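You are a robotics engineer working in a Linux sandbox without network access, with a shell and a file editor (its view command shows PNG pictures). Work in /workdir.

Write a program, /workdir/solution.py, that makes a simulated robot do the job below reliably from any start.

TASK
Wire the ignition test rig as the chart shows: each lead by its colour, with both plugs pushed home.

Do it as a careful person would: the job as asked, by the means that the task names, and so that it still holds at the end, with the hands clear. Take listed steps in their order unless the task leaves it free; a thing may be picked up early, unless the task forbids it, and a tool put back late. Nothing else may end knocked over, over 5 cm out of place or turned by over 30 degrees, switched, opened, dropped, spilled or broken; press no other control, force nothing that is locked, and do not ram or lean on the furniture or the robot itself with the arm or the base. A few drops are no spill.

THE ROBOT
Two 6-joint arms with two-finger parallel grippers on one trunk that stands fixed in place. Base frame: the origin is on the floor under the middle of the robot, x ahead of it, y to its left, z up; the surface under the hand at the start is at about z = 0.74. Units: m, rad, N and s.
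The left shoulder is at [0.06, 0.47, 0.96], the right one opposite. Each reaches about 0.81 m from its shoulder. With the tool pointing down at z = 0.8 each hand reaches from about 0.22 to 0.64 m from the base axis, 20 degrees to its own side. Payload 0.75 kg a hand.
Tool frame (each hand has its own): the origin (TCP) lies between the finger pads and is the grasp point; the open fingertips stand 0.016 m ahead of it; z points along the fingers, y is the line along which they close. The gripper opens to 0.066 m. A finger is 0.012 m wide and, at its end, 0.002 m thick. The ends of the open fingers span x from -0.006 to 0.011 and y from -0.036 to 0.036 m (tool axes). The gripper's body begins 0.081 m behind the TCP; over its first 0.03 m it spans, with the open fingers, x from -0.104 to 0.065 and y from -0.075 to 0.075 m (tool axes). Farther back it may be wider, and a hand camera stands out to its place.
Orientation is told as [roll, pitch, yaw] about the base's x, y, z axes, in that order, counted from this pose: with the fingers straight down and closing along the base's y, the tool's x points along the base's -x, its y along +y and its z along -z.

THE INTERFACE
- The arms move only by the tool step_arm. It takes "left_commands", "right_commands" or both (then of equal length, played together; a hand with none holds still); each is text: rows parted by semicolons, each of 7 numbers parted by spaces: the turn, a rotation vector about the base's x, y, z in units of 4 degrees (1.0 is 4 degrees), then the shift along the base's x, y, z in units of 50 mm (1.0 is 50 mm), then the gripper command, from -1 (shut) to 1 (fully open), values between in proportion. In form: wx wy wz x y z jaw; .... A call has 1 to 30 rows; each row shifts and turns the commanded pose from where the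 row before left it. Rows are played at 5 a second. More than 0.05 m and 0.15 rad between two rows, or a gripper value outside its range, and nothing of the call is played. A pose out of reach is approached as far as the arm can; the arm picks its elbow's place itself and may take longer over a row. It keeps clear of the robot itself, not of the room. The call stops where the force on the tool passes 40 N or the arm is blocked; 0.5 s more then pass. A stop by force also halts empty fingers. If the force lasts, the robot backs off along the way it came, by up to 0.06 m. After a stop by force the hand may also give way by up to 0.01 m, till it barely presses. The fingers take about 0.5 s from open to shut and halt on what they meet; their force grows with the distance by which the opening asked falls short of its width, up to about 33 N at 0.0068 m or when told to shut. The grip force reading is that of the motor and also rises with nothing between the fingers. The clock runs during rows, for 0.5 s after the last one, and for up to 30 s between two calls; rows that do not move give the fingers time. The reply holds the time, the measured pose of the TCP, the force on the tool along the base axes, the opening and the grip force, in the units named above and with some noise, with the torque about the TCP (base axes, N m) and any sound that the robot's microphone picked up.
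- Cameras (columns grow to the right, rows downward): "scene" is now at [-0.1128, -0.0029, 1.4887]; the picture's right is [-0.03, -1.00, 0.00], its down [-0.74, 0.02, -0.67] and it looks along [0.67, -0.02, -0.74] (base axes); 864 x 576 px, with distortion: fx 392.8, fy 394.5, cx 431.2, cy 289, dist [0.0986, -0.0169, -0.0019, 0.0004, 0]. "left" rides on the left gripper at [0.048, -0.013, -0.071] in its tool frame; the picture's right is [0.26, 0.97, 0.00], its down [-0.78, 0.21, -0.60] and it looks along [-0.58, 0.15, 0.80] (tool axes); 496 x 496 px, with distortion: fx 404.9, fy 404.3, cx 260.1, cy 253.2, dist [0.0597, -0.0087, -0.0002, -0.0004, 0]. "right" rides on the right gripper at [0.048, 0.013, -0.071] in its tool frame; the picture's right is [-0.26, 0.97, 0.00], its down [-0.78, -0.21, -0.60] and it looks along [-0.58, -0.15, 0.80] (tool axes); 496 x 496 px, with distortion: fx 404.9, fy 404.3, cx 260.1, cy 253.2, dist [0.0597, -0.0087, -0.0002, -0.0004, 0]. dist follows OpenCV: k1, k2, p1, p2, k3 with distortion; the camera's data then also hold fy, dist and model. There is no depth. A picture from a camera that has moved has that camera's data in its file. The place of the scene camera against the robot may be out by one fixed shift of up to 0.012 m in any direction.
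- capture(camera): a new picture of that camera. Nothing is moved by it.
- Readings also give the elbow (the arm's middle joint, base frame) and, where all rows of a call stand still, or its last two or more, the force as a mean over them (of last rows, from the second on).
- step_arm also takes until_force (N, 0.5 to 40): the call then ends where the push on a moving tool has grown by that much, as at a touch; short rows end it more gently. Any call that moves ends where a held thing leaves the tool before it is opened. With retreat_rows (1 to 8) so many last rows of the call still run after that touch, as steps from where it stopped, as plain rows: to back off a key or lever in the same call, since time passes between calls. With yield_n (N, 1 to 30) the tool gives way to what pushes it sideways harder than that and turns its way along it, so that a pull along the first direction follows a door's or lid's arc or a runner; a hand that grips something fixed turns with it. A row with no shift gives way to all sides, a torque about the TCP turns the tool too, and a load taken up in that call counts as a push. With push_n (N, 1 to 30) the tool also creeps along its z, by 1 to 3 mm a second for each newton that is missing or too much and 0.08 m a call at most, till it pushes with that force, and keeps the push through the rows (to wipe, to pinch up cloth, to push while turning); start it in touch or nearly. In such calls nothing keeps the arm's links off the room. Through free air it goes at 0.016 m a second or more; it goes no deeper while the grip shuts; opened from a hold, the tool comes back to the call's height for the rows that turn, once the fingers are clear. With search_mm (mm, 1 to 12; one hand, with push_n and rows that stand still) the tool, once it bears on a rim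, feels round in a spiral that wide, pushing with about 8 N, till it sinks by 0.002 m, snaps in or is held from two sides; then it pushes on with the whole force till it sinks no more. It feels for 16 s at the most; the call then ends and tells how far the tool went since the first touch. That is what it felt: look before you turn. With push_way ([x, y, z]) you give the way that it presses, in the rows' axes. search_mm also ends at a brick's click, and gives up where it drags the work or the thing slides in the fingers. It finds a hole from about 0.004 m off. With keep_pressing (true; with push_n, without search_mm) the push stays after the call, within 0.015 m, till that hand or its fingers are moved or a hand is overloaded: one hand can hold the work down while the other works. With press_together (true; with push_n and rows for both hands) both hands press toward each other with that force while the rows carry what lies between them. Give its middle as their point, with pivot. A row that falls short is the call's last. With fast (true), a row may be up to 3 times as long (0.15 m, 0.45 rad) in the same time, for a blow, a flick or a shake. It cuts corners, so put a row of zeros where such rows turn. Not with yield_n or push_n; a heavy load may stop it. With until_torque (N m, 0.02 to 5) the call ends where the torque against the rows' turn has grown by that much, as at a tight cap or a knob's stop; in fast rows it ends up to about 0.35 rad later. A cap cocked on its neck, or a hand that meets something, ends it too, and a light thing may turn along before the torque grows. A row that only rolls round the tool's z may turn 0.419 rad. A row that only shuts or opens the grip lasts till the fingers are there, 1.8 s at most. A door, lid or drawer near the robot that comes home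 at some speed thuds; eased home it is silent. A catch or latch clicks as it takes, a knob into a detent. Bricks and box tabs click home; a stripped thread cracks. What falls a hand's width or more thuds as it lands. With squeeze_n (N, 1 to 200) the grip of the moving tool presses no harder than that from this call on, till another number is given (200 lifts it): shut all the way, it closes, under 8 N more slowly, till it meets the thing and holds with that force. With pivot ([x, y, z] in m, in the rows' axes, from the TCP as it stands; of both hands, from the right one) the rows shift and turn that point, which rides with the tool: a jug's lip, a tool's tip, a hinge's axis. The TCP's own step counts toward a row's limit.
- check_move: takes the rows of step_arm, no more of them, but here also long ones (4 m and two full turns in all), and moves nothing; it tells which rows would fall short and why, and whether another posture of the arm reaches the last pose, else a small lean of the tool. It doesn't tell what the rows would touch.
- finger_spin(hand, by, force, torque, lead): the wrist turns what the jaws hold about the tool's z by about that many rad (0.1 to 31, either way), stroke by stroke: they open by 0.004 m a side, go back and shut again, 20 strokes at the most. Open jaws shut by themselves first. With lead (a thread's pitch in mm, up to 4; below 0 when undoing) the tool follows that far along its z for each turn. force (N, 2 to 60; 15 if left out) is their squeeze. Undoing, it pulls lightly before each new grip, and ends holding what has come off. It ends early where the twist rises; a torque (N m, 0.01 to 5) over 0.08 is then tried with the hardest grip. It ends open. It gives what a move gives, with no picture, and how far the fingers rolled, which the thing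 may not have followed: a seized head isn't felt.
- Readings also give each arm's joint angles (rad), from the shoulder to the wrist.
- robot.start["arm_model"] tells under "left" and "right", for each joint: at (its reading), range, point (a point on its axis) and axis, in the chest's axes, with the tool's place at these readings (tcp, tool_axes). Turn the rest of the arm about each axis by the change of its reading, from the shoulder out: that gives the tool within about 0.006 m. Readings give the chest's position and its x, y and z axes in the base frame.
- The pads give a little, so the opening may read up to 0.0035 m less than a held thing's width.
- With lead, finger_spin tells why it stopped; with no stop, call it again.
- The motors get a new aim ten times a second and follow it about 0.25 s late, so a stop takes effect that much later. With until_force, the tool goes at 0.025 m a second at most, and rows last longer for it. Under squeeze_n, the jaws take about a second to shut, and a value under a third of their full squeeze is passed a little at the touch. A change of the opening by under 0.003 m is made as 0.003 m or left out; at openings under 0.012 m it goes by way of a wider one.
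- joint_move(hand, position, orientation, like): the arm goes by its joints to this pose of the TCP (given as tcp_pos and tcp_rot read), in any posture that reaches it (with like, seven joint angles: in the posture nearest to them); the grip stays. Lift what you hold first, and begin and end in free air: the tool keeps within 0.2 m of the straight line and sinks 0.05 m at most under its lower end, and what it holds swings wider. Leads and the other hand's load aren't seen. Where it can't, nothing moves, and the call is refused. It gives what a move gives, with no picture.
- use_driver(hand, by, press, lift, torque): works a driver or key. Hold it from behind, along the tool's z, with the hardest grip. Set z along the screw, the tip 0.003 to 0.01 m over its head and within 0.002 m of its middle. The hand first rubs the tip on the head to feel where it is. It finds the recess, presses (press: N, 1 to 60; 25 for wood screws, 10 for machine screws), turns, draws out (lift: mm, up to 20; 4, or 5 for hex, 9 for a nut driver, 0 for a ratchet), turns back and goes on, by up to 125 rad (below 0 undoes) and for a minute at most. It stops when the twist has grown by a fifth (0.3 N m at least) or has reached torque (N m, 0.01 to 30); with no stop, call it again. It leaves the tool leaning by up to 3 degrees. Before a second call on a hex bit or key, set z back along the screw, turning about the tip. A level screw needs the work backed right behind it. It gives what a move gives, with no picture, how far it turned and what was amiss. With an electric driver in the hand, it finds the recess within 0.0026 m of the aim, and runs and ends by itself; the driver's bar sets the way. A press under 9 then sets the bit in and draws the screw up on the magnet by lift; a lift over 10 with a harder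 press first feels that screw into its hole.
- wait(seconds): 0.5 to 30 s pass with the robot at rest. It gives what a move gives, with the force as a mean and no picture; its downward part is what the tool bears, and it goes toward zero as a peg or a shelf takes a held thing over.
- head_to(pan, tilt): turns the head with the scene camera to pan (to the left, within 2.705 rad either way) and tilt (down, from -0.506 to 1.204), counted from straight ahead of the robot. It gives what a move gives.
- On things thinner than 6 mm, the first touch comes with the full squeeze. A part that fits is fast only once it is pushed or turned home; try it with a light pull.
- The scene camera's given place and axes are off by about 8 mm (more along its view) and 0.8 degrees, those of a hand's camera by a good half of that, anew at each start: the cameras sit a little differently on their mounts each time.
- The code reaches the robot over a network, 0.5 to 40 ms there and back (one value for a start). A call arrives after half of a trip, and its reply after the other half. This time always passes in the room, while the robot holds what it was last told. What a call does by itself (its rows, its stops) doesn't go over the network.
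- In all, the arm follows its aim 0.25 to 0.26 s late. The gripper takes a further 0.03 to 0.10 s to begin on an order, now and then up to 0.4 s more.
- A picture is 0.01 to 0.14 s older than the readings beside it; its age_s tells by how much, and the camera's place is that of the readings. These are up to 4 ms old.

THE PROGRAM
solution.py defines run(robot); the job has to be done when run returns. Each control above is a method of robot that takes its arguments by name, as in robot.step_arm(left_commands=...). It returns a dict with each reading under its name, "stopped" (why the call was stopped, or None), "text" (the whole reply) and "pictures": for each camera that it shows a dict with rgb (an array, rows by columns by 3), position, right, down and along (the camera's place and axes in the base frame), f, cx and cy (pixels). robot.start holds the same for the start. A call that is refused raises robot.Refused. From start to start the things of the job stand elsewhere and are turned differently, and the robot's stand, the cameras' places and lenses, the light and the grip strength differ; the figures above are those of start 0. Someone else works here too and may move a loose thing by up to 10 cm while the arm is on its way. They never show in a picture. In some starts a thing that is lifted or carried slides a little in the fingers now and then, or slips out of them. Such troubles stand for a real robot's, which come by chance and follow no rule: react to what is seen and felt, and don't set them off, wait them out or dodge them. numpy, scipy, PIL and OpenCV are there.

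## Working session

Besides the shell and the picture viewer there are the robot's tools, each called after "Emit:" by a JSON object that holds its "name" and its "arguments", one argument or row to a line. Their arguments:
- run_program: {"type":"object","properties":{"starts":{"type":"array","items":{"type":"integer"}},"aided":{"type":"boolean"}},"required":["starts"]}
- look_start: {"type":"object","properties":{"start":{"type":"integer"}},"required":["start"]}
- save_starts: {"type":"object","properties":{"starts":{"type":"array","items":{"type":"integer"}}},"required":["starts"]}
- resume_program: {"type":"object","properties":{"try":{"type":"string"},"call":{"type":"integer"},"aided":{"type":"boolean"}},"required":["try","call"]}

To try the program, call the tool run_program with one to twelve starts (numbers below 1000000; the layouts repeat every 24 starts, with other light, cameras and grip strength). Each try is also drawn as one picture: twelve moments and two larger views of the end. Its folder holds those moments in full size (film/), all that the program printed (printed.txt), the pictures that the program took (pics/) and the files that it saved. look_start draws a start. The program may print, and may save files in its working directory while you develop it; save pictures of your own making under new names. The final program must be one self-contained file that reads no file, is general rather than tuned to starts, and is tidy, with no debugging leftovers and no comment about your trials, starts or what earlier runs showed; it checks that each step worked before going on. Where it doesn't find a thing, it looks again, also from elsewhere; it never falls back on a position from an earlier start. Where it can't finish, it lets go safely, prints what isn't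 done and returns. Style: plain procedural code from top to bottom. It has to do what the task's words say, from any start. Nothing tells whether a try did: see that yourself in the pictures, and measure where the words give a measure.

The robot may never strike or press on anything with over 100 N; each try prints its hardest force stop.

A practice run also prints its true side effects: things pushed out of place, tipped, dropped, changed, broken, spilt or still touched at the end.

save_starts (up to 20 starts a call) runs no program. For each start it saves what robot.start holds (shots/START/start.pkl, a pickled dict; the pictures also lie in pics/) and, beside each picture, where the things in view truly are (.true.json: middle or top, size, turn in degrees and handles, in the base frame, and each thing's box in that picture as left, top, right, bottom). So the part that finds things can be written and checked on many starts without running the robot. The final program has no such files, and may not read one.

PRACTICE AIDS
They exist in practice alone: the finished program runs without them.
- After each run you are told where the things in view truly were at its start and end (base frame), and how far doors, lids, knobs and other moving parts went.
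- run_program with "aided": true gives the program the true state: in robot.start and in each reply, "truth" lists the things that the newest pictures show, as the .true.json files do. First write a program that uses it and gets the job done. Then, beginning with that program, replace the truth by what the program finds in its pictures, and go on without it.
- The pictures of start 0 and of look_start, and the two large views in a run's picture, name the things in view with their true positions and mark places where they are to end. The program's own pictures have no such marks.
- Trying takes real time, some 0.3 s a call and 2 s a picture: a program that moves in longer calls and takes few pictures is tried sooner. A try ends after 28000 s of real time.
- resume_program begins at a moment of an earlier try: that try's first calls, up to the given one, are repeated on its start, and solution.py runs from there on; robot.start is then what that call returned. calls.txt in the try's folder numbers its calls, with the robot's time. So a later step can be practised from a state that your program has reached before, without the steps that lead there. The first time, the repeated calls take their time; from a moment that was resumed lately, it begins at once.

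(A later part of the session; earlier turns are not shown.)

Emit:
{"name": "run_program", "arguments": {
  "starts": [1008,1009,1010,1011,1012,1013,1014,1015,1016,1017,1018,1019]
}}

```text
start 1008: the program ran to its end; ended at 791 s after 761 calls; force stops 0; side effects: none; picture: runs/042_start1008/film.png
truly, at the start (base frame, m): green test lead middle [0.317, 0.142, 0.743]; green bullet plug middle [0.39, 0.201, 0.746], turned -74.0 degrees; green bullet plug middle [0.409, 0.133, 0.746], turned -74.0 degrees; yellow test lead middle [0.284, 0.265, 0.743]; yellow bullet plug middle [0.36, 0.32, 0.746], turned -76.0 degrees; yellow bullet plug middle [0.376, 0.252, 0.746], turned -76.0 degrees; red test lead middle [0.319, -0.268, 0.743]; red bullet plug middle [0.4, -0.205, 0.746], turned -72.0 degrees; red bullet plug middle [0.422, -0.272, 0.746], turned -72.0 degrees; blue test lead middle [0.35, 0.032, 0.743]; blue bullet plug middle [0.424, 0.089, 0.746], turned -74.0 degrees; blue bullet plug middle [0.443, 0.021, 0.746], turned -74.0 degrees; black test lead middle [0.299, -0.087, 0.743]; black bullet plug middle [0.382, -0.046, 0.746], turned -86.0 degrees; black bullet plug middle [0.387, -0.116, 0.746], turned -86.0 degrees
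truly, at the end (base frame, m): green test lead middle [0.413, 0.271, 0.754]; green bullet plug middle [0.497, 0.32, 0.766], turned -90.0 degrees; green bullet plug middle [0.497, 0.224, 0.766], turned -90.0 degrees; yellow test lead middle [0.412, 0.126, 0.756]; yellow bullet plug middle [0.497, 0.176, 0.766], turned -90.0 degrees; yellow bullet plug middle [0.497, 0.078, 0.766], turned -90.0 degrees; red test lead middle [0.412, -0.064, 0.754]; red bullet plug middle [0.497, 0.03, 0.766], turned -89.0 degrees; red bullet plug middle [0.497, -0.16, 0.766], turned -90.0 degrees; blue test lead middle [0.412, -0.065, 0.756]; blue bullet plug middle [0.497, -0.018, 0.766], turned -90.0 degrees; blue bullet plug middle [0.497, -0.112, 0.766], turned -90.0 degrees; black test lead middle [0.413, -0.256, 0.754]; black bullet plug middle [0.497, -0.208, 0.766], turned -90.0 degrees; black bullet plug middle [0.497, -0.305, 0.766], turned -90.0 degrees
All five leads are wired and every plug is home.

start 1009: the program ran to its end; ended at 920 s after 899 calls; force stops 0; side effects: none; picture: runs/042_start1009/film.png
truly, at the start (base frame, m): green test lead middle [0.269, 0.166, 0.743]; green bullet plug middle [0.356, 0.199, 0.746], turned -92.0 degrees; green bullet plug middle [0.354, 0.129, 0.746], turned -92.0 degrees; yellow test lead middle [0.367, 0.389, 0.743]; yellow bullet plug middle [0.428, 0.459, 0.746], turned -63.0 degrees; yellow bullet plug middle [0.46, 0.397, 0.746], turned -63.0 degrees; red test lead middle [0.306, -0.16, 0.743]; red bullet plug middle [0.408, -0.146, 0.746], turned -102.0 degrees; red bullet plug middle [0.393, -0.214, 0.746], turned -102.0 degrees; blue test lead middle [0.362, 0.22, 0.743]; blue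 bullet plug middle [0.455, 0.216, 0.746], turned -115.0 degrees; blue bullet plug middle [0.426, 0.153, 0.746], turned -115.0 degrees; black test lead middle [0.372, 0.062, 0.743]; black bullet plug middle [0.456, 0.104, 0.746], turned -86.0 degrees; black bullet plug middle [0.461, 0.034, 0.746], turned -86.0 degrees
truly, at the end (base frame, m): green test lead middle [0.413, 0.371, 0.753]; green bullet plug middle [0.497, 0.42, 0.766], turned -90.0 degrees; green bullet plug middle [0.497, 0.324, 0.766], turned -90.0 degrees; yellow test lead middle [0.412, 0.227, 0.755]; yellow bullet plug middle [0.497, 0.276, 0.766], turned -90.0 degrees; yellow bullet plug middle [0.497, 0.178, 0.766], turned -90.0 degrees; red test lead middle [0.412, 0.036, 0.753]; red bullet plug middle [0.497, 0.13, 0.766], turned -89.0 degrees; red bullet plug middle [0.497, -0.06, 0.766], turned -90.0 degrees; blue test lead middle [0.412, 0.033, 0.758]; blue bullet plug middle [0.497, 0.082, 0.766], turned -89.0 degrees; blue bullet plug middle [0.497, -0.012, 0.766], turned -90.0 degrees; black test lead middle [0.413, -0.156, 0.753]; black bullet plug middle [0.497, -0.108, 0.766], turned -90.0 degrees; black bullet plug middle [0.497, -0.205, 0.766], turned -90.0 degrees
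All five leads are wired and every plug is home.

start 1010: the program ran to its end; ended at 824 s after 759 calls; force stops 0; side effects: none; picture: runs/042_start1010/film.png
truly, at the start (base frame, m): green test lead middle [0.271, 0.126, 0.743]; green bullet plug middle [0.362, 0.145, 0.746], turned -101.0 degrees; green bullet plug middle [0.35, 0.076, 0.746], turned -101.0 degrees; yellow test lead middle [0.342, 0.339, 0.743]; yellow bullet plug middle [0.428, 0.376, 0.746], turned -89.0 degrees; yellow bullet plug middle [0.429, 0.306, 0.746], turned -89.0 degrees; red test lead middle [0.356, -0.294, 0.743]; red bullet plug middle [0.454, -0.265, 0.746], turned -94.0 degrees; red bullet plug middle [0.45, -0.335, 0.746], turned -94.0 degrees; blue test lead middle [0.378, -0.007, 0.743]; blue bullet plug middle [0.46, 0.036, 0.746], turned -84.0 degrees; blue bullet plug middle [0.467, -0.033, 0.746], turned -84.0 degrees; black test lead middle [0.29, -0.14, 0.743]; black bullet plug middle [0.353, -0.072, 0.746], turned -65.0 degrees; black bullet plug middle [0.383, -0.136, 0.746], turned -65.0 degrees
truly, at the end (base frame, m): green test lead middle [0.413, 0.271, 0.753]; green bullet plug middle [0.497, 0.32, 0.766], turned -89.0 degrees; green bullet plug middle [0.497, 0.224, 0.766], turned -90.0 degrees; yellow test lead middle [0.413, 0.125, 0.753]; yellow bullet plug middle [0.497, 0.176, 0.766], turned -90.0 degrees; yellow bullet plug middle [0.497, 0.078, 0.766], turned -90.0 degrees; red test lead middle [0.412, -0.064, 0.753]; red bullet plug middle [0.497, 0.03, 0.766], turned -89.0 degrees; red bullet plug middle [0.497, -0.16, 0.766], turned -91.0 degrees; blue test lead middle [0.412, -0.066, 0.757]; blue bullet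 plug middle [0.497, -0.018, 0.766], turned -90.0 degrees; blue bullet plug middle [0.497, -0.112, 0.766], turned -90.0 degrees; black test lead middle [0.413, -0.256, 0.754]; black bullet plug middle [0.497, -0.208, 0.766], turned -90.0 degrees; black bullet plug middle [0.497, -0.305, 0.766], turned -90.0 degrees
All five leads are wired and every plug is home.

start 1011: the program ran to its end; ended at 992 s after 910 calls; force stops 0; side effects: none; picture: runs/042_start1011/film.png
truly, at the start (base frame, m): green test lead middle [0.257, 0.031, 0.743]; green bullet plug middle [0.334, 0.084, 0.746], turned -77.0 degrees; green bullet plug middle [0.349, 0.016, 0.746], turned -78.0 degrees; yellow test lead middle [0.344, 0.343, 0.743]; yellow bullet plug middle [0.435, 0.364, 0.746], turned -100.0 degrees; yellow bullet plug middle [0.423, 0.295, 0.746], turned -100.0 degrees; red test lead middle [0.369, -0.224, 0.743]; red bullet plug middle [0.469, -0.244, 0.746], turned -120.0 degrees; red bullet plug middle [0.434, -0.303, 0.746], turned -121.0 degrees; blue test lead middle [0.335, 0.099, 0.743]; blue bullet plug middle [0.422, 0.133, 0.746], turned -91.0 degrees; blue bullet plug middle [0.421, 0.063, 0.746], turned -91.0 degrees; black test lead middle [0.362, -0.073, 0.745]; black bullet plug middle [0.436, -0.068, 0.747], turned 106.0 degrees; black bullet plug middle [0.415, -0.139, 0.746], turned 28.0 degrees
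truly, at the end (base frame, m): green test lead middle [0.413, 0.272, 0.753]; green bullet plug middle [0.497, 0.32, 0.766], turned -90.0 degrees; green bullet plug middle [0.497, 0.224, 0.766], turned -90.0 degrees; yellow test lead middle [0.412, 0.127, 0.756]; yellow bullet plug middle [0.497, 0.176, 0.766], turned -91.0 degrees; yellow bullet plug middle [0.497, 0.078, 0.766], turned -90.0 degrees; red test lead middle [0.412, -0.065, 0.753]; red bullet plug middle [0.497, 0.03, 0.766], turned -89.0 degrees; red bullet plug middle [0.497, -0.16, 0.766], turned -90.0 degrees; blue test lead middle [0.412, -0.066, 0.757]; blue bullet plug middle [0.497, -0.018, 0.765], turned -91.0 degrees; blue bullet plug middle [0.497, -0.112, 0.766], turned -90.0 degrees; black test lead middle [0.423, -0.254, 0.763]; black bullet plug middle [0.497, -0.208, 0.766], turned 90.0 degrees; black bullet plug middle [0.497, -0.305, 0.766], turned 90.0 degrees
All five leads are wired and every plug is home.

start 1012: the program ran to its end; ended at 968 s after 945 calls; force stops 0; side effects: none; picture: runs/042_start1012/film.png
truly, at the start (base frame, m): green test lead middle [0.292, 0.154, 0.743]; green bullet plug middle [0.378, 0.19, 0.746], turned -90.0 degrees; green bullet plug middle [0.378, 0.12, 0.746], turned -90.0 degrees; yellow test lead middle [0.378, 0.267, 0.743]; yellow bullet plug middle [0.446, 0.33, 0.746], turned -69.0 degrees; yellow bullet plug middle [0.471, 0.265, 0.746], turned -69.0 degrees; red test lead middle [0.339, -0.219, 0.743]; red bullet plug middle [0.442, -0.239, 0.746], turned -124.0 degrees; red bullet plug middle [0.402, -0.297, 0.746], turned -124.0 degrees; blue test lead middle [0.309, 0.033, 0.743]; blue bullet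 plug middle [0.402, 0.03, 0.746], turned -114.0 degrees; blue bullet plug middle [0.373, -0.034, 0.746], turned -114.0 degrees; black test lead middle [0.314, -0.108, 0.743]; black bullet plug middle [0.406, -0.125, 0.746], turned -123.0 degrees; black bullet plug middle [0.367, -0.184, 0.746], turned -123.0 degrees
truly, at the end (base frame, m): green test lead middle [0.413, 0.271, 0.754]; green bullet plug middle [0.497, 0.32, 0.766], turned -90.0 degrees; green bullet plug middle [0.497, 0.224, 0.766], turned -90.0 degrees; yellow test lead middle [0.413, 0.127, 0.754]; yellow bullet plug middle [0.497, 0.176, 0.766], turned -90.0 degrees; yellow bullet plug middle [0.497, 0.078, 0.766], turned -90.0 degrees; red test lead middle [0.411, -0.066, 0.753]; red bullet plug middle [0.496, 0.03, 0.766], turned -89.0 degrees; red bullet plug middle [0.497, -0.16, 0.765], turned -90.0 degrees; blue test lead middle [0.414, -0.07, 0.755]; blue bullet plug middle [0.497, -0.018, 0.766], turned -90.0 degrees; blue bullet plug middle [0.497, -0.112, 0.766], turned -90.0 degrees; black test lead middle [0.413, -0.256, 0.753]; black bullet plug middle [0.497, -0.208, 0.766], turned -90.0 degrees; black bullet plug middle [0.497, -0.305, 0.766], turned -90.0 degrees
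All five leads are wired and every plug is home.

start 1013: the program ran to its end; ended at 815 s after 778 calls; force stops 0; side effects: none; picture: runs/042_start1013/film.png
truly, at the start (base frame, m): green test lead middle [0.308, 0.117, 0.743]; green bullet plug middle [0.393, 0.154, 0.746], turned -89.0 degrees; green bullet plug middle [0.395, 0.084, 0.746], turned -89.0 degrees; yellow test lead middle [0.311, 0.258, 0.743]; yellow bullet plug middle [0.386, 0.314, 0.746], turned -76.0 degrees; yellow bullet plug middle [0.403, 0.246, 0.746], turned -76.0 degrees; red test lead middle [0.298, -0.316, 0.743]; red bullet plug middle [0.357, -0.233, 0.746], turned -55.0 degrees; red bullet plug middle [0.397, -0.291, 0.746], turned -55.0 degrees; blue test lead middle [0.334, -0.01, 0.743]; blue bullet plug middle [0.424, 0.012, 0.746], turned -98.0 degrees; blue bullet plug middle [0.414, -0.057, 0.746], turned -98.0 degrees; black test lead middle [0.351, -0.168, 0.743]; black bullet plug middle [0.432, -0.122, 0.746], turned -83.0 degrees; black bullet plug middle [0.441, -0.192, 0.746], turned -83.0 degrees
truly, at the end (base frame, m): green test lead middle [0.413, 0.272, 0.753]; green bullet plug middle [0.497, 0.32, 0.766], turned -90.0 degrees; green bullet plug middle [0.497, 0.224, 0.766], turned -90.0 degrees; yellow test lead middle [0.412, 0.127, 0.756]; yellow bullet plug middle [0.497, 0.176, 0.766], turned -90.0 degrees; yellow bullet plug middle [0.497, 0.078, 0.766], turned -90.0 degrees; red test lead middle [0.412, -0.065, 0.753]; red bullet plug middle [0.497, 0.03, 0.766], turned -89.0 degrees; red bullet plug middle [0.497, -0.16, 0.766], turned -90.0 degrees; blue test lead middle [0.412, -0.066, 0.757]; blue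 bullet plug middle [0.497, -0.018, 0.766], turned -89.0 degrees; blue bullet plug middle [0.497, -0.112, 0.766], turned -90.0 degrees; black test lead middle [0.413, -0.256, 0.753]; black bullet plug middle [0.497, -0.208, 0.766], turned -90.0 degrees; black bullet plug middle [0.497, -0.305, 0.766], turned -90.0 degrees
All five leads are wired and every plug is home.

start 1014: the program ran to its end; ended at 831 s after 764 calls; force stops 0; side effects: none; picture: runs/042_start1014/film.png
truly, at the start (base frame, m): green test lead middle [0.357, 0.061, 0.743]; green bullet plug middle [0.415, 0.134, 0.746], turned -61.0 degrees; green bullet plug middle [0.449, 0.073, 0.746], turned -61.0 degrees; yellow test lead middle [0.297, 0.26, 0.743]; yellow bullet plug middle [0.379, 0.304, 0.746], turned -85.0 degrees; yellow bullet plug middle [0.386, 0.234, 0.746], turned -85.0 degrees; red test lead middle [0.283, -0.341, 0.743]; red bullet plug middle [0.377, -0.3, 0.746], turned -86.0 degrees; red bullet plug middle [0.382, -0.369, 0.746], turned -86.0 degrees; blue test lead middle [0.314, -0.021, 0.743]; blue bullet plug middle [0.399, -0.018, 0.746], turned -111.0 degrees; blue bullet plug middle [0.395, -0.066, 0.746], turned -100.0 degrees; black test lead middle [0.354, -0.139, 0.743]; black bullet plug middle [0.446, -0.158, 0.746], turned -124.0 degrees; black bullet plug middle [0.407, -0.216, 0.746], turned -124.0 degrees
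truly, at the end (base frame, m): green test lead middle [0.413, 0.221, 0.754]; green bullet plug middle [0.497, 0.27, 0.766], turned -89.0 degrees; green bullet plug middle [0.497, 0.174, 0.766], turned -90.0 degrees; yellow test lead middle [0.412, 0.077, 0.756]; yellow bullet plug middle [0.497, 0.126, 0.766], turned -90.0 degrees; yellow bullet plug middle [0.497, 0.028, 0.766], turned -90.0 degrees; red test lead middle [0.412, -0.114, 0.753]; red bullet plug middle [0.497, -0.02, 0.766], turned -90.0 degrees; red bullet plug middle [0.497, -0.21, 0.766], turned -91.0 degrees; blue test lead middle [0.412, -0.115, 0.756]; blue bullet plug middle [0.497, -0.068, 0.766], turned -90.0 degrees; blue bullet plug middle [0.497, -0.162, 0.766], turned -90.0 degrees; black test lead middle [0.413, -0.306, 0.754]; black bullet plug middle [0.497, -0.258, 0.766], turned -90.0 degrees; black bullet plug middle [0.497, -0.355, 0.766], turned -90.0 degrees
All five leads are wired and every plug is home.

start 1015: the program ran to its end; ended at 895 s after 838 calls; force stops 0; side effects: none; picture: runs/042_start1015/film.png
truly, at the start (base frame, m): green test lead middle [0.35, 0.19, 0.743]; green bullet plug middle [0.437, 0.223, 0.746], turned -92.0 degrees; green bullet plug middle [0.435, 0.153, 0.746], turned -91.0 degrees; yellow test lead middle [0.367, 0.314, 0.743]; yellow bullet plug middle [0.451, 0.356, 0.746], turned -86.0 degrees; yellow bullet plug middle [0.456, 0.286, 0.746], turned -86.0 degrees; red test lead middle [0.312, -0.166, 0.743]; red bullet plug middle [0.407, -0.129, 0.746], turned -89.0 degrees; red bullet plug middle [0.409, -0.199, 0.746], turned -88.0 degrees; blue test lead middle [0.365, 0.067, 0.743]; blue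 bullet plug middle [0.457, 0.052, 0.746], turned -121.0 degrees; blue bullet plug middle [0.421, -0.008, 0.746], turned -121.0 degrees; black test lead middle [0.364, -0.136, 0.744]; black bullet plug middle [0.445, -0.092, 0.746], turned -83.0 degrees; black bullet plug middle [0.453, -0.161, 0.746], turned -84.0 degrees
truly, at the end (base frame, m): green test lead middle [0.413, 0.272, 0.753]; green bullet plug middle [0.497, 0.32, 0.766], turned -91.0 degrees; green bullet plug middle [0.497, 0.224, 0.766], turned -90.0 degrees; yellow test lead middle [0.412, 0.127, 0.755]; yellow bullet plug middle [0.497, 0.176, 0.766], turned -90.0 degrees; yellow bullet plug middle [0.497, 0.078, 0.766], turned -90.0 degrees; red test lead middle [0.412, -0.065, 0.753]; red bullet plug middle [0.497, 0.03, 0.766], turned -89.0 degrees; red bullet plug middle [0.497, -0.16, 0.766], turned -90.0 degrees; blue test lead middle [0.412, -0.066, 0.757]; blue bullet plug middle [0.497, -0.018, 0.766], turned -89.0 degrees; blue bullet plug middle [0.497, -0.112, 0.766], turned -90.0 degrees; black test lead middle [0.413, -0.256, 0.753]; black bullet plug middle [0.497, -0.208, 0.766], turned -90.0 degrees; black bullet plug middle [0.497, -0.305, 0.766], turned -90.0 degrees
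All five leads are wired and every plug is home.

start 1016: the program ran to its end; ended at 1080 s after 979 calls; force stops 0; side effects: none; picture: runs/042_start1016/film.png
truly, at the start (base frame, m): green test lead middle [0.324, 0.044, 0.743]; green bullet plug middle [0.395, 0.105, 0.746], turned -72.0 degrees; green bullet plug middle [0.417, 0.038, 0.746], turned -72.0 degrees; yellow test lead middle [0.411, 0.232, 0.743]; yellow bullet plug middle [0.505, 0.23, 0.746], turned -113.0 degrees; yellow bullet plug middle [0.477, 0.166, 0.746], turned -113.0 degrees; red test lead middle [0.302, -0.348, 0.743]; red bullet plug middle [0.374, -0.276, 0.746], turned -65.0 degrees; red bullet plug middle [0.404, -0.339, 0.746], turned -65.0 degrees; blue test lead middle [0.352, -0.033, 0.743]; blue bullet plug middle [0.442, -0.007, 0.746], turned -96.0 degrees; blue bullet plug middle [0.435, -0.077, 0.746], turned -96.0 degrees; black test lead middle [0.401, -0.232, 0.743]; black bullet plug middle [0.478, -0.19, 0.746], turned -76.0 degrees; black bullet plug middle [0.495, -0.258, 0.746], turned -76.0 degrees
truly, at the end (base frame, m): green test lead middle [0.463, 0.221, 0.754]; green bullet plug middle [0.547, 0.27, 0.766], turned -90.0 degrees; green bullet plug middle [0.547, 0.174, 0.766], turned -90.0 degrees; yellow test lead middle [0.462, 0.077, 0.757]; yellow bullet plug middle [0.547, 0.126, 0.766], turned -90.0 degrees; yellow bullet plug middle [0.547, 0.028, 0.766], turned -91.0 degrees; red test lead middle [0.462, -0.114, 0.753]; red bullet plug middle [0.547, -0.02, 0.766], turned -89.0 degrees; red bullet plug middle [0.547, -0.21, 0.766], turned -91.0 degrees; blue test lead middle [0.462, -0.116, 0.757]; blue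 bullet plug middle [0.547, -0.068, 0.766], turned -90.0 degrees; blue bullet plug middle [0.547, -0.162, 0.766], turned -90.0 degrees; black test lead middle [0.464, -0.294, 0.756]; black bullet plug middle [0.547, -0.258, 0.766], turned -90.0 degrees; black bullet plug middle [0.547, -0.355, 0.766], turned -90.0 degrees
All five leads are wired and every plug is home.

start 1017: the program ran to its end; ended at 861 s after 814 calls; force stops 0; side effects: none; picture: runs/042_start1017/film.png
truly, at the start (base frame, m): green test lead middle [0.403, 0.233, 0.744]; green bullet plug middle [0.491, 0.267, 0.746], turned -89.0 degrees; green bullet plug middle [0.488, 0.2, 0.746], turned -89.0 degrees; yellow test lead middle [0.424, 0.264, 0.743]; yellow bullet plug middle [0.504, 0.307, 0.746], turned -86.0 degrees; yellow bullet plug middle [0.516, 0.234, 0.746], turned -90.0 degrees; red test lead middle [0.305, -0.25, 0.743]; red bullet plug middle [0.39, -0.193, 0.746], turned -76.0 degrees; red bullet plug middle [0.407, -0.261, 0.746], turned -76.0 degrees; blue test lead middle [0.377, 0.101, 0.743]; blue bullet plug middle [0.467, 0.125, 0.746], turned -97.0 degrees; blue bullet plug middle [0.459, 0.055, 0.746], turned -97.0 degrees; black test lead middle [0.326, -0.014, 0.743]; black bullet plug middle [0.419, -0.002, 0.746], turned -105.0 degrees; black bullet plug middle [0.401, -0.07, 0.746], turned -105.0 degrees
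truly, at the end (base frame, m): green test lead middle [0.463, 0.321, 0.755]; green bullet plug middle [0.547, 0.37, 0.766], turned -89.0 degrees; green bullet plug middle [0.547, 0.274, 0.766], turned -90.0 degrees; yellow test lead middle [0.462, 0.176, 0.756]; yellow bullet plug middle [0.547, 0.226, 0.766], turned -89.0 degrees; yellow bullet plug middle [0.547, 0.128, 0.766], turned -90.0 degrees; red test lead middle [0.462, -0.014, 0.753]; red bullet plug middle [0.547, 0.08, 0.766], turned -89.0 degrees; red bullet plug middle [0.547, -0.11, 0.766], turned -90.0 degrees; blue test lead middle [0.462, -0.017, 0.758]; blue bullet plug middle [0.547, 0.032, 0.766], turned -90.0 degrees; blue bullet plug middle [0.547, -0.062, 0.766], turned -90.0 degrees; black test lead middle [0.463, -0.206, 0.753]; black bullet plug middle [0.547, -0.158, 0.766], turned -90.0 degrees; black bullet plug middle [0.547, -0.255, 0.766], turned -90.0 degrees
All five leads are wired and every plug is home.

start 1018: the program ran to its end; ended at 810 s after 768 calls; force stops 1, the hardest at 40 N; side effects: none; picture: runs/042_start1018/film.png
truly, at the start (base frame, m): green test lead middle [0.333, 0.2, 0.743]; green bullet plug middle [0.426, 0.202, 0.746], turned -111.0 degrees; green bullet plug middle [0.401, 0.137, 0.746], turned -111.0 degrees; yellow test lead middle [0.263, 0.277, 0.743]; yellow bullet plug middle [0.345, 0.323, 0.746], turned -83.0 degrees; yellow bullet plug middle [0.353, 0.253, 0.746], turned -83.0 degrees; red test lead middle [0.328, -0.349, 0.743]; red bullet plug middle [0.406, -0.282, 0.746], turned -69.0 degrees; red bullet plug middle [0.431, -0.348, 0.746], turned -69.0 degrees; blue test lead middle [0.371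, 0.006, 0.743]; blue bullet plug middle [0.449, 0.057, 0.746], turned -79.0 degrees; blue bullet plug middle [0.462, -0.012, 0.746], turned -79.0 degrees; black test lead middle [0.339, -0.159, 0.743]; black bullet plug middle [0.423, -0.118, 0.746], turned -87.0 degrees; black bullet plug middle [0.427, -0.188, 0.746], turned -87.0 degrees
truly, at the end (base frame, m): green test lead middle [0.413, 0.271, 0.754]; green bullet plug middle [0.497, 0.32, 0.766], turned -89.0 degrees; green bullet plug middle [0.497, 0.224, 0.766], turned -90.0 degrees; yellow test lead middle [0.412, 0.126, 0.757]; yellow bullet plug middle [0.497, 0.176, 0.766], turned -89.0 degrees; yellow bullet plug middle [0.497, 0.078, 0.766], turned -90.0 degrees; red test lead middle [0.412, -0.064, 0.754]; red bullet plug middle [0.497, 0.03, 0.766], turned -89.0 degrees; red bullet plug middle [0.497, -0.16, 0.766], turned -91.0 degrees; blue test lead middle [0.412, -0.065, 0.757]; blue bullet plug middle [0.497, -0.018, 0.766], turned -90.0 degrees; blue bullet plug middle [0.497, -0.112, 0.766], turned -90.0 degrees; black test lead middle [0.413, -0.257, 0.754]; black bullet plug middle [0.497, -0.208, 0.766], turned -90.0 degrees; black bullet plug middle [0.497, -0.305, 0.766], turned -90.0 degrees
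All five leads are wired and every plug is home.

start 1019: the program ran to its end; ended at 798 s after 787 calls; force stops 0; side effects: none; picture: runs/042_start1019/film.png
truly, at the start (base frame, m): green test lead middle [0.298, 0.102, 0.743]; green bullet plug middle [0.375, 0.154, 0.746], turned -79.0 degrees; green bullet plug middle [0.389, 0.085, 0.746], turned -79.0 degrees; yellow test lead middle [0.344, 0.291, 0.743]; yellow bullet plug middle [0.434, 0.318, 0.746], turned -96.0 degrees; yellow bullet plug middle [0.426, 0.248, 0.746], turned -96.0 degrees; red test lead middle [0.262, -0.137, 0.744]; red bullet plug middle [0.365, -0.138, 0.746], turned -110.0 degrees; red bullet plug middle [0.34, -0.205, 0.746], turned -111.0 degrees; blue test lead middle [0.322, 0.008, 0.743]; blue bullet plug middle [0.406, 0.049, 0.746], turned -86.0 degrees; blue bullet plug middle [0.411, -0.021, 0.746], turned -86.0 degrees; black test lead middle [0.348, -0.134, 0.743]; black bullet plug middle [0.431, -0.092, 0.746], turned -85.0 degrees; black bullet plug middle [0.436, -0.162, 0.746], turned -85.0 degrees
truly, at the end (base frame, m): green test lead middle [0.413, 0.271, 0.754]; green bullet plug middle [0.497, 0.32, 0.766], turned -89.0 degrees; green bullet plug middle [0.497, 0.224, 0.766], turned -90.0 degrees; yellow test lead middle [0.412, 0.127, 0.756]; yellow bullet plug middle [0.497, 0.176, 0.766], turned -90.0 degrees; yellow bullet plug middle [0.497, 0.078, 0.766], turned -90.0 degrees; red test lead middle [0.411, -0.064, 0.753]; red bullet plug middle [0.497, 0.03, 0.766], turned -89.0 degrees; red bullet plug middle [0.497, -0.16, 0.765], turned -89.0 degrees; blue test lead middle [0.412, -0.065, 0.757]; blue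 bullet plug middle [0.497, -0.018, 0.766], turned -90.0 degrees; blue bullet plug middle [0.497, -0.112, 0.766], turned -90.0 degrees; black test lead middle [0.413, -0.257, 0.753]; black bullet plug middle [0.497, -0.208, 0.766], turned -90.0 degrees; black bullet plug middle [0.497, -0.305, 0.766], turned -90.0 degrees
All five leads are wired and every plug is home.
```

```bash
cd /workdir && md5sum solution.py dev/final_a.py && python3 dev/lint.py; ls runs | tail -15; ls runs/042_start1012 runs/042_start1018; cat runs/042_start1012/printed.txt; cat runs/042_start1018/printed.txt
```

```text
0de3d91550690b35d0d0039800916f0f  solution.py
0de3d91550690b35d0d0039800916f0f  dev/final_a.py
unused top ['run']
1434 lines; longest 133 ; over 140: 0 ; over 130: 7
[]
041_start69
041_start71
041_start75
042_start1008
042_start1009
042_start1010
042_start1011
042_start1012
042_start1013
042_start1014
042_start1015
042_start1016
042_start1017
042_start1018
042_start1019
runs/042_start1012:
calls.txt
film
film.png
pics
printed.txt
solution.py

runs/042_start1018:
calls.txt
film
film.png
pics
printed.txt
solution.py
All five leads are wired and every plug is home.
All five leads are wired and every plug is home.
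```

```bash
cd /workdir && sed -n 1,420p solution.py
```

```text
"""Wires the ignition test rig: five coloured leads, ten plugs pushed home.

The socket row is found with the head camera and then surveyed with both hand cameras, which also
calibrates the arms. The leads are put in the order of their sockets, so that no loop covers a loose plug.
Each plug is then picked up, aimed by sight and pushed in till it snaps; at the end each is looked at closely.
"""
import itertools

import cv2
import numpy as np
from scipy import ndimage
from scipy.optimize import least_squares
from scipy.spatial.transform import Rotation

# The rig's sockets from left to right, their places along its front, and the chart from the middle of the row outward.
SOCKETS = ('headlamp in', 'regulator DC', 'regulator AC', 'magneto light', 'magneto source', 'magneto pulse',
           'ignition box pulse', 'ignition box source', 'ignition box coil', 'ignition coil in')
ROW = np.array([0.312, 0.216, 0.168, 0.072, 0.024, -0.024, -0.120, -0.168, -0.216, -0.312])
CHART = {'blue': (5, 6), 'red': (4, 7), 'yellow': (2, 3), 'green': (0, 1), 'black': (8, 9)}
COLOURS = {number: colour for colour, numbers in CHART.items() for number in numbers}
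HUES = {'red': 3.0, 'yellow': 54.0, 'green': 141.0, 'blue': -141.0}

# Sizes in metres. A plug is measured along its axis from its middle.
TABLE, SOCKET_HEIGHT, BLOCK_TOP, PARTS_TOP = 0.74, 0.766, 0.812, 0.905
RING, BARREL, PIN = 0.0076, 0.006, 0.0017
TIP, FRONT, REAR, TAIL = 0.025, 0.0138, -0.0132, -0.024
LYING = TABLE + BARREL
LONGEST_LEAD, LOOP_DEPTH, LEAD_WIDTH, CHEST_EDGE = 0.36, 0.15, 0.08, 0.23

# The arms: the joints that move, how far each trails its aim (rad), and its stiffness (N m / rad).
SIDE = {'left': 1, 'right': -1}
JOINTS = [0, 1, 3, 4, 5, 6]
PLAY = np.array([0.001, 0.012, 0.0045, 0.001, 0.001, 0.001])
STIFFNESS = np.array([69.0, 235.0, 285.0, 52.0, 120.0, 5.5])

# The grippers, in the tool's frame.
FULL_OPENING, LOOK_OPENING, NARROW_OPENING = 0.066, 0.036, 0.021
FINGER_FRONT, FINGER_REAR, FINGER_END = -0.0014, 0.0085, 0.016
GRASP = np.array([0.0035, 0.0, 0.0115])
SIGHT = np.array([-0.007, 0.0, 0.072])

# Survey looks of the left hand (the right one mirrors them): place along the row, yaw, lean, roll, distance.
SURVEY = ((0.27, 0.0, 0.3, 0.0, 0.15), (0.19, 0.4, 0.6, 0.1, 0.08), (0.19, -0.1, 0.4, -0.1, 0.07),
          (0.12, -0.4, 0.35, -0.2, 0.13), (0.025, 0.0, 0.4, -0.35, 0.1), (-0.02, -0.3, 0.6, -0.3, 0.12))

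# The way down that lays a hanging lead in a U (ahead of the held plug's spot, towards the other plug, above),
# and how long the lead is first left to stop swinging (s).
LAYING = np.array([(0.07, 0.025, 0.33), (0.07, 0.02, 0.19), (0.05, 0.005, 0.16), (-0.03, 0.0, 0.1), (-0.02, 0.0, 0.06)])
SWING_TIME = 3.0

# How far the hand leans back from a plug, the aims tried round a socket's hole and the side loads that rock a plug (left, up).
LEANS = (0.45, 0.58)
AIMS = ((0, 0), (0, 0), (0, 0.0015), (0, -0.0015))
ROCKING = ((0, -1), (0, -1), (0.5, -0.7), (0.6, 0), (0.5, 0.7), (0, 1), (0, 1), (-0.5, 0.7), (-0.6, 0), (-0.5, -0.7), (0, 0))
MOST_JOBS, MOST_SETBACKS, MOST_HOISTS = 50, 24, 5

UP = np.array([0.0, 0.0, 1.0])
FINGERS_DOWN = np.diag([-1.0, 1.0, -1.0])


# Geometry

def unit(v):
    return v / np.linalg.norm(v, axis=-1, keepdims=True)


def ramp(x, low, high):
    return np.clip((x - low) / (high - low), 0, 1)


def wrap(angle):
    return (angle + np.pi) % (2 * np.pi) - np.pi


def heading(yaw):
    return np.array([np.cos(yaw), np.sin(yaw), 0.0])


def level_axes(yaw):
    """Rows: ahead, to the left, up."""
    return np.array([heading(yaw), heading(yaw + np.pi / 2), UP])


def attitude(yaw=0.0, lean=0.0, roll=0.0):
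    """Tool axes for a level plug heading along yaw: the hand leans back from it and rolls about it."""
    return Rotation.from_euler('yxz', [-lean, roll, yaw]).as_matrix() @ FINGERS_DOWN


def turn_between(a, b):
    return cv2.Rodrigues(b @ a.T)[0].ravel()


def damped_solve(matrix, wanted):
    return np.linalg.solve(matrix.T @ matrix + 1e-5 * np.eye(matrix.shape[1]), matrix.T @ wanted)


# The arms

def forward(bot, hand, q):
    """Place and axes of the tool at these joint angles, and the Jacobian."""
    model = bot['model'][hand]
    turn, shift = np.eye(3), np.array(bot['reading']['chest position'])
    points, axes = [], []
    for angle, j in zip(q, JOINTS):
        point, axis = np.array(model['point'][j]), unit(np.array(model['axis'][j]))
        points.append(turn @ point + shift)
        axes.append(turn @ axis)
        step = cv2.Rodrigues(axis * (angle - model['at'][j]))[0]
        shift = shift + turn @ (point - step @ point)
        turn = turn @ step
    tcp = turn @ model['tcp'] + shift
    jacobian = np.hstack([np.cross(axes, tcp - np.array(points)), axes]).T
    return tcp, turn @ np.array(model['tool_axes']).T, jacobian


def inverse(bot, hand, q, place, axes):
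    """Joint angles near q for a pose, and whether they reach it."""
    q = np.array(q)
    for _ in range(30):
        tcp, now, jacobian = forward(bot, hand, q)
        error = np.r_[place - tcp, turn_between(now, axes)]
        if np.abs(error).max() < 2e-5:
            break
        step = damped_solve(jacobian, error)
        q += step * min(1.0, 0.5 / np.abs(step).max())
        q[2] = max(q[2], 0.25)
    return q, np.abs(error).max() < 0.002


def posture(bot, hand, place, axes, near=None):
    """Joint angles for a pose with the forearm little twisted (or staying near given angles), and whether they work."""
    wrist = place - 0.2 * axes[:, 2] - bot['model'][hand]['point'][0]
    waist = -np.arctan2(wrist[1], wrist[0])
    seed = [waist, 0.0, 1.3, 0.0, 0.8, wrap(waist + np.arctan2(-axes[0, 1], axes[1, 1]))]
    q, reached = inverse(bot, hand, seed if near is None else near, place, axes)
    low, high = np.array(bot['model'][hand]['range'])[JOINTS].T + bot['offsets'][hand]
    near = np.zeros(6) if near is None else near

    def outside(angles):
        return np.any((angles < low + 0.06) | (angles > high - 0.06))

    q = min(wrap(q), wrap(q * [1, 1, 1, 1, -1, 1] + [0, 0, 0, np.pi, 0, np.pi]),
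            key=lambda angles: 100 * outside(angles) + abs(angles[3]) + 0.3 * abs(angles[3] - near[3]))
    return q, reached and not outside(q)


def read_joints(bot, hand):
    return np.array(bot['reading'][hand + '_joint angles'])[JOINTS]


def read_pose(bot, hand):
    reading = bot['reading']
    turn = Rotation.from_euler('xyz', reading[hand + '_tcp_rot']).as_matrix()
    return np.array(reading[hand + '_tcp_pos']), turn @ FINGERS_DOWN


def corrected(bot, hand, q, place, axes, offsets):
    """Where the tool truly is if the joint readings are out by these offsets."""
    read, true = forward(bot, hand, q), forward(bot, hand, q + offsets)
    return place + true[0] - read[0], true[1] @ read[1].T @ axes


def pose(bot, hand):
    return corrected(bot, hand, read_joints(bot, hand), *read_pose(bot, hand), bot['offsets'][hand])


def tool_point(bot, hand, point):
    place, axes = pose(bot, hand)
    return place + axes @ point


def width(bot, hand):
    return bot['reading'][hand + '_width']


def play_rows(bot, hand, steps):
    """Sends shifts and turns as rows; False if the robot refused or stopped them."""
    jaw = 2 * bot['opening'][hand] / FULL_OPENING - 1
    rows = []
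    for step in steps:
        parts = 1 + int(max(np.linalg.norm(step[:3]) / 0.049, np.linalg.norm(step[3:]) / 0.148))
        turn, shift = step[3:] / parts / np.radians(4), step[:3] / parts / 0.05
        rows += ['%.4f %.4f %.4f %.4f %.4f %.4f %.3f' % (*turn, *shift, jaw)] * parts
    for first in range(0, len(rows), 30):
        try:
            bot['reading'] = bot['robot'].step_arm(**{hand + '_commands': ';'.join(rows[first:first + 30])})
        except bot['robot'].Refused:
            return False
        if bot['reading']['stopped']:
            bot['lag'][hand] = np.zeros(6)
            return False
    return True


def play_path(bot, hand, path):
    """Plays the differences along a path of joint readings."""
    poses = [forward(bot, hand, q) for q in path]
    return play_rows(bot, hand, [np.r_[b[0] - a[0], turn_between(a[1], b[1])] for a, b in zip(poses, poses[1:])])


def set_jaws(bot, hand, opening):
    bot['opening'][hand] = opening
    play_rows(bot, hand, [np.zeros(6)])


def nudge(bot, hand, shift):
    """A small shift of the aim; False if it was stopped."""
    q = read_joints(bot, hand)
    return play_path(bot, hand, [q, q + damped_solve(forward(bot, hand, q + bot['offsets'][hand])[2], np.r_[shift, 0, 0, 0])])


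def move(bot, hand, place, axes, speed=0.25):
    """Takes the tool to a pose in a straight line, allowing for how the joints trail; False if stopped."""
    start = read_joints(bot, hand) + bot['offsets'][hand]
    here, now = pose(bot, hand)
    origin, origin_axes, _ = forward(bot, hand, start)
    goal = posture(bot, hand, origin + place - here, axes @ now.T @ origin_axes, start)[0]
    way = forward(bot, hand, goal)[0] - origin
    count = 1 + int(max(np.linalg.norm(way) / (speed / 5), np.linalg.norm(goal - start) / 0.14))
    shares = np.linspace(0, 1, count + 1)
    path = start + np.outer(shares, goal - start)
    for q, share in zip(path, shares):
        for _ in range(3):
            tcp, _, jacobian = forward(bot, hand, q)
            q[:3] += np.clip(damped_solve(jacobian[:3, :3], origin + share * way - tcp), -0.2, 0.2)
    run_in = path[-1] - path[max(count - 3, 0)]
    lag = np.where(np.abs(run_in) > 0.0012, np.sign(run_in) * PLAY, bot['lag'][hand] * 0.7)
    path += np.outer(shares, lag - bot['lag'][hand]) - bot['offsets'][hand]
    bot['lag'][hand] = lag
    return play_path(bot, hand, path)


def settle(bot, hand, place, axes, within=0.002, speed=0.25):
    """Moves and corrects till the tool is at the pose; False if it was stopped or stays far off."""
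    for _ in range(4):
        here, now = pose(bot, hand)
        if np.linalg.norm(place - here) < within and np.linalg.norm(turn_between(now, axes)) < 0.012 + 3 * within:
            return True
        if not move(bot, hand, place, axes, speed):
            return False
    return np.linalg.norm(place - pose(bot, hand)[0]) < within + 0.006


def travel(bot, hand, place, axes, height, within=0.004, speed=0.25):
    """Goes up to a height, across, and down to the pose."""
    here, now = pose(bot, hand)
    if here[2] < height - 0.01 and not move(bot, hand, here + (height - here[2]) * UP, now, speed):
        return False
    if not settle(bot, hand, place + max(height - place[2], 0) * UP, axes, 0.015, speed):
        return False
    return settle(bot, hand, place, axes, within, speed)


def creep(bot, hand, point, goal, way, beyond):
    """Steps a point of the tool along a line to a goal and at most so far beyond; returns how far the aim pressed on at a touch."""
    pressed, stalls = 0.0, 0
    for _ in range(30):
        off = tool_point(bot, hand, point) - goal
        along = off @ way
        if along > beyond:
            return 0.0
        step = np.clip(-0.45 * along, 0.0012, 0.004)
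        free = nudge(bot, hand, step * way - (0.0 if stalls else 0.5) * (off - along * way))
        advance = (tool_point(bot, hand, point) - goal) @ way - along
        pressed, stalls = (pressed + step - advance, stalls + 1) if advance < 0.4 * step else (0.0, 0)
        if not free or (stalls >= 2 and pressed > 0.0025) or (stalls and bot['reading'][hand + '_force'] @ way < -25):
            break
    return max(pressed, 0.001)


def park(bot, hand):
    """Takes a hand up and aside, out of the head camera's view of the work."""
    place = np.array([0.32, 0.5 * SIDE[hand], 1.0])
    for _ in range(3):
        if np.linalg.norm(pose(bot, hand)[0] - place) < 0.04 or travel(bot, hand, place, attitude(), 0.87, 0.04):
            break


# Pictures

def as_view(picture):
    lens = np.array([[picture['f'], 0, picture['cx']], [0, picture.get('fy', picture['f']), picture['cy']], [0, 0, 1.0]])
    rgb = np.asarray(picture['rgb'], np.float32)
    return {'rgb': rgb, 'clear': np.ones(rgb.shape[:2], np.float32), 'eye': np.array(picture['position'], float),
            'axes': np.array([picture['right'], picture['down'], picture['along']], float),
            'lens': lens, 'dist': np.array(picture.get('dist', np.zeros(5)), float)}


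def carried(view, place, axes):
    """A view told in a frame with this pose, now told in the outer frame."""
    return dict(view, eye=place + axes @ view['eye'], axes=view['axes'] @ axes.T)


def project(view, points):
    local = (np.asarray(points) - view['eye']) @ view['axes'].T
    depth = np.maximum(local[..., 2], 1e-3)
    x, y = local[..., 0] / depth, local[..., 1] / depth
    k1, k2, p1, p2, k3 = view['dist']
    r2 = np.minimum(x * x + y * y, 3.5)
    gain = 1 + r2 * (k1 + r2 * (k2 + r2 * k3))
    u = x * gain + 2 * p1 * x * y + p2 * (r2 + 2 * x * x)
    v = y * gain + p1 * (r2 + 2 * y * y) + 2 * p2 * x * y
    lens = view['lens']
    return np.stack([lens[0, 0] * u + lens[0, 2], lens[1, 1] * v + lens[1, 2]], -1)


def sample(image, pixels):
    grid = np.asarray(pixels, np.float32)
    return cv2.remap(image, grid[..., 0], grid[..., 1], cv2.INTER_LINEAR, borderMode=cv2.BORDER_REPLICATE)


def visible(view, pixels):
    rows, columns = view['clear'].shape
    inside = np.all((pixels >= 3) & (pixels <= np.array([columns, rows]) - 4), axis=-1)
    return inside & (sample(view['clear'], np.clip(pixels, 0, columns).reshape(-1, pixels.shape[-2], 2)).reshape(inside.shape) > 0.5)


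def covered(view, *bodies):
    """The view with what lies behind these convex bodies marked as hidden."""
    clear = view['clear'].copy()
    for corners in bodies:
        cv2.fillConvexPoly(clear, cv2.convexHull(np.clip(project(view, corners), -5000, 5000).astype(np.int32)), 0)
    return dict(view, clear=clear)


def finger_corners(side, opening, length, margin=0.0):
    """Corners of the tapering end of one finger."""
    corners = []
    for back in (-margin, length):
        for x, y in itertools.product((FINGER_FRONT - 0.361 * back - margin, FINGER_REAR + 0.2 * back + margin),
                                      (0.09 * max(back, 0) - margin, 0.0024 + 0.433 * back + margin)):
            corners.append([x, side * (opening / 2 + y), FINGER_END - back])
    return np.array(corners)


def tool_look(bot, hand):
    """A picture of a hand's camera, told in the tool's frame."""
    view = as_view(bot['robot'].capture(camera=hand)['pictures'][hand])
    place, axes = read_pose(bot, hand)
    return carried(view, bot['mount'][hand] - place @ axes, axes.T)


def without_fingers(view, opening):
    return covered(view, *(finger_corners(side, opening, 0.055, 0.0007) for side in (1, -1)))


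def hand_look(bot, hand):
    return carried(without_fingers(tool_look(bot, hand), width(bot, hand)), *pose(bot, hand))


def head_look(bot):
    for hand in SIDE:
        park(bot, hand)
    return carried(as_view(bot['robot'].capture(camera='scene')['pictures']['scene']), *bot['head'])


def flat_view(view, centre, axes, halves, cell):
    """The picture laid on a plane spanned by two axes: the grid of places, their colours, and which are seen."""
    a, b = np.meshgrid(*(np.arange(-half, half, cell) for half in halves), indexing='ij')
    grid = centre + a[..., None] * axes[0] + b[..., None] * axes[1]
    pixels = project(view, grid)
    return grid, sample(view['rgb'], pixels), visible(view, pixels)


def hue_and_saturation(rgb):
    level = rgb.mean(-1) + 0.05
    a = (rgb[..., 0] - (rgb[..., 1] + rgb[..., 2]) / 2) / level
    b = (rgb[..., 1] - rgb[..., 2]) * 0.866 / level
    return np.degrees(np.arctan2(b, a)), np.hypot(a, b)


def annulus(inner, outer, cell, extent=0.012):
    half = int(extent / cell)
    r = np.hypot(*np.mgrid[-half:half + 1, -half:half + 1]) * cell
    inside = ramp(np.minimum(r - inner, outer - r), -cell / 2, cell / 2)
    return (inside / inside.sum()).astype(np.float32)


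def filtered(image, kernel):
    return cv2.filter2D(image.astype(np.float32), -1, kernel, borderType=cv2.BORDER_CONSTANT)


def outward(view, points, inner):
    """Pixels of outline points and the normals there, given the points with their neighbours, and points inside."""
    pixels = project(view, points[0])
    normals = unit(project(view, points[1]) - pixels)[:, ::-1] * [1, -1]
    return pixels, normals * np.sign(((pixels - project(view, inner)) * normals).sum(-1))[:, None]


def find_edges(image, pixels, normals, reach, contrast):
    """The best edge along each normal within reach, and its strength."""
    steps = np.arange(-reach - 2, reach + 2.01, 0.5)
    lines = pixels[:, None] + normals[:, None] * steps[:, None]
    sideways = normals[:, None, ::-1] * [1.0, -1.0]
    profiles = sum(sample(image, lines + k * sideways) for k in (-1, 0, 1)) / 3
    strength = contrast(profiles[:, :-4], profiles[:, 4:])
    slope = np.linalg.norm(profiles[:, 4:] - profiles[:, :-4], axis=-1)
    steps = steps[2:-2]
    peak = np.zeros(strength.shape, bool)
    peak[:, 1:-1] = (slope[:, 1:-1] >= slope[:, :-2]) & (slope[:, 1:-1] > slope[:, 2:])
    best = np.clip((strength * peak * (1 - 0.4 * (steps / (reach + 1)) ** 2)).argmax(1), 1, len(steps) - 2)
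    rows = np.arange(len(pixels))
    a, b, c = (slope[rows, best + k] for k in (-1, 0, 1))
    offset = steps[best] + 0.25 * np.clip((a - c) / np.minimum(a - 2 * b + c, -1e-6), -1, 1)
    return pixels + normals * offset[:, None], np.maximum(strength[rows, best], 0) * peak[rows, best]


def any_step(inside, outside):
    return np.linalg.norm(outside - inside, axis=-1) / (inside.mean(-1) + outside.mean(-1) + 20)


def dark_to_white(inside, outside):
    return (outside.min(-1) - inside.min(-1)) / (outside.min(-1) + 0.1)


def brass_to_white(inside, outside):
    return dark_to_white(inside, outside) * ramp(hue_and_saturation(inside)[1], 0.1, 0.25)


# Finding the rig and calibrating the cameras and arms on it
```

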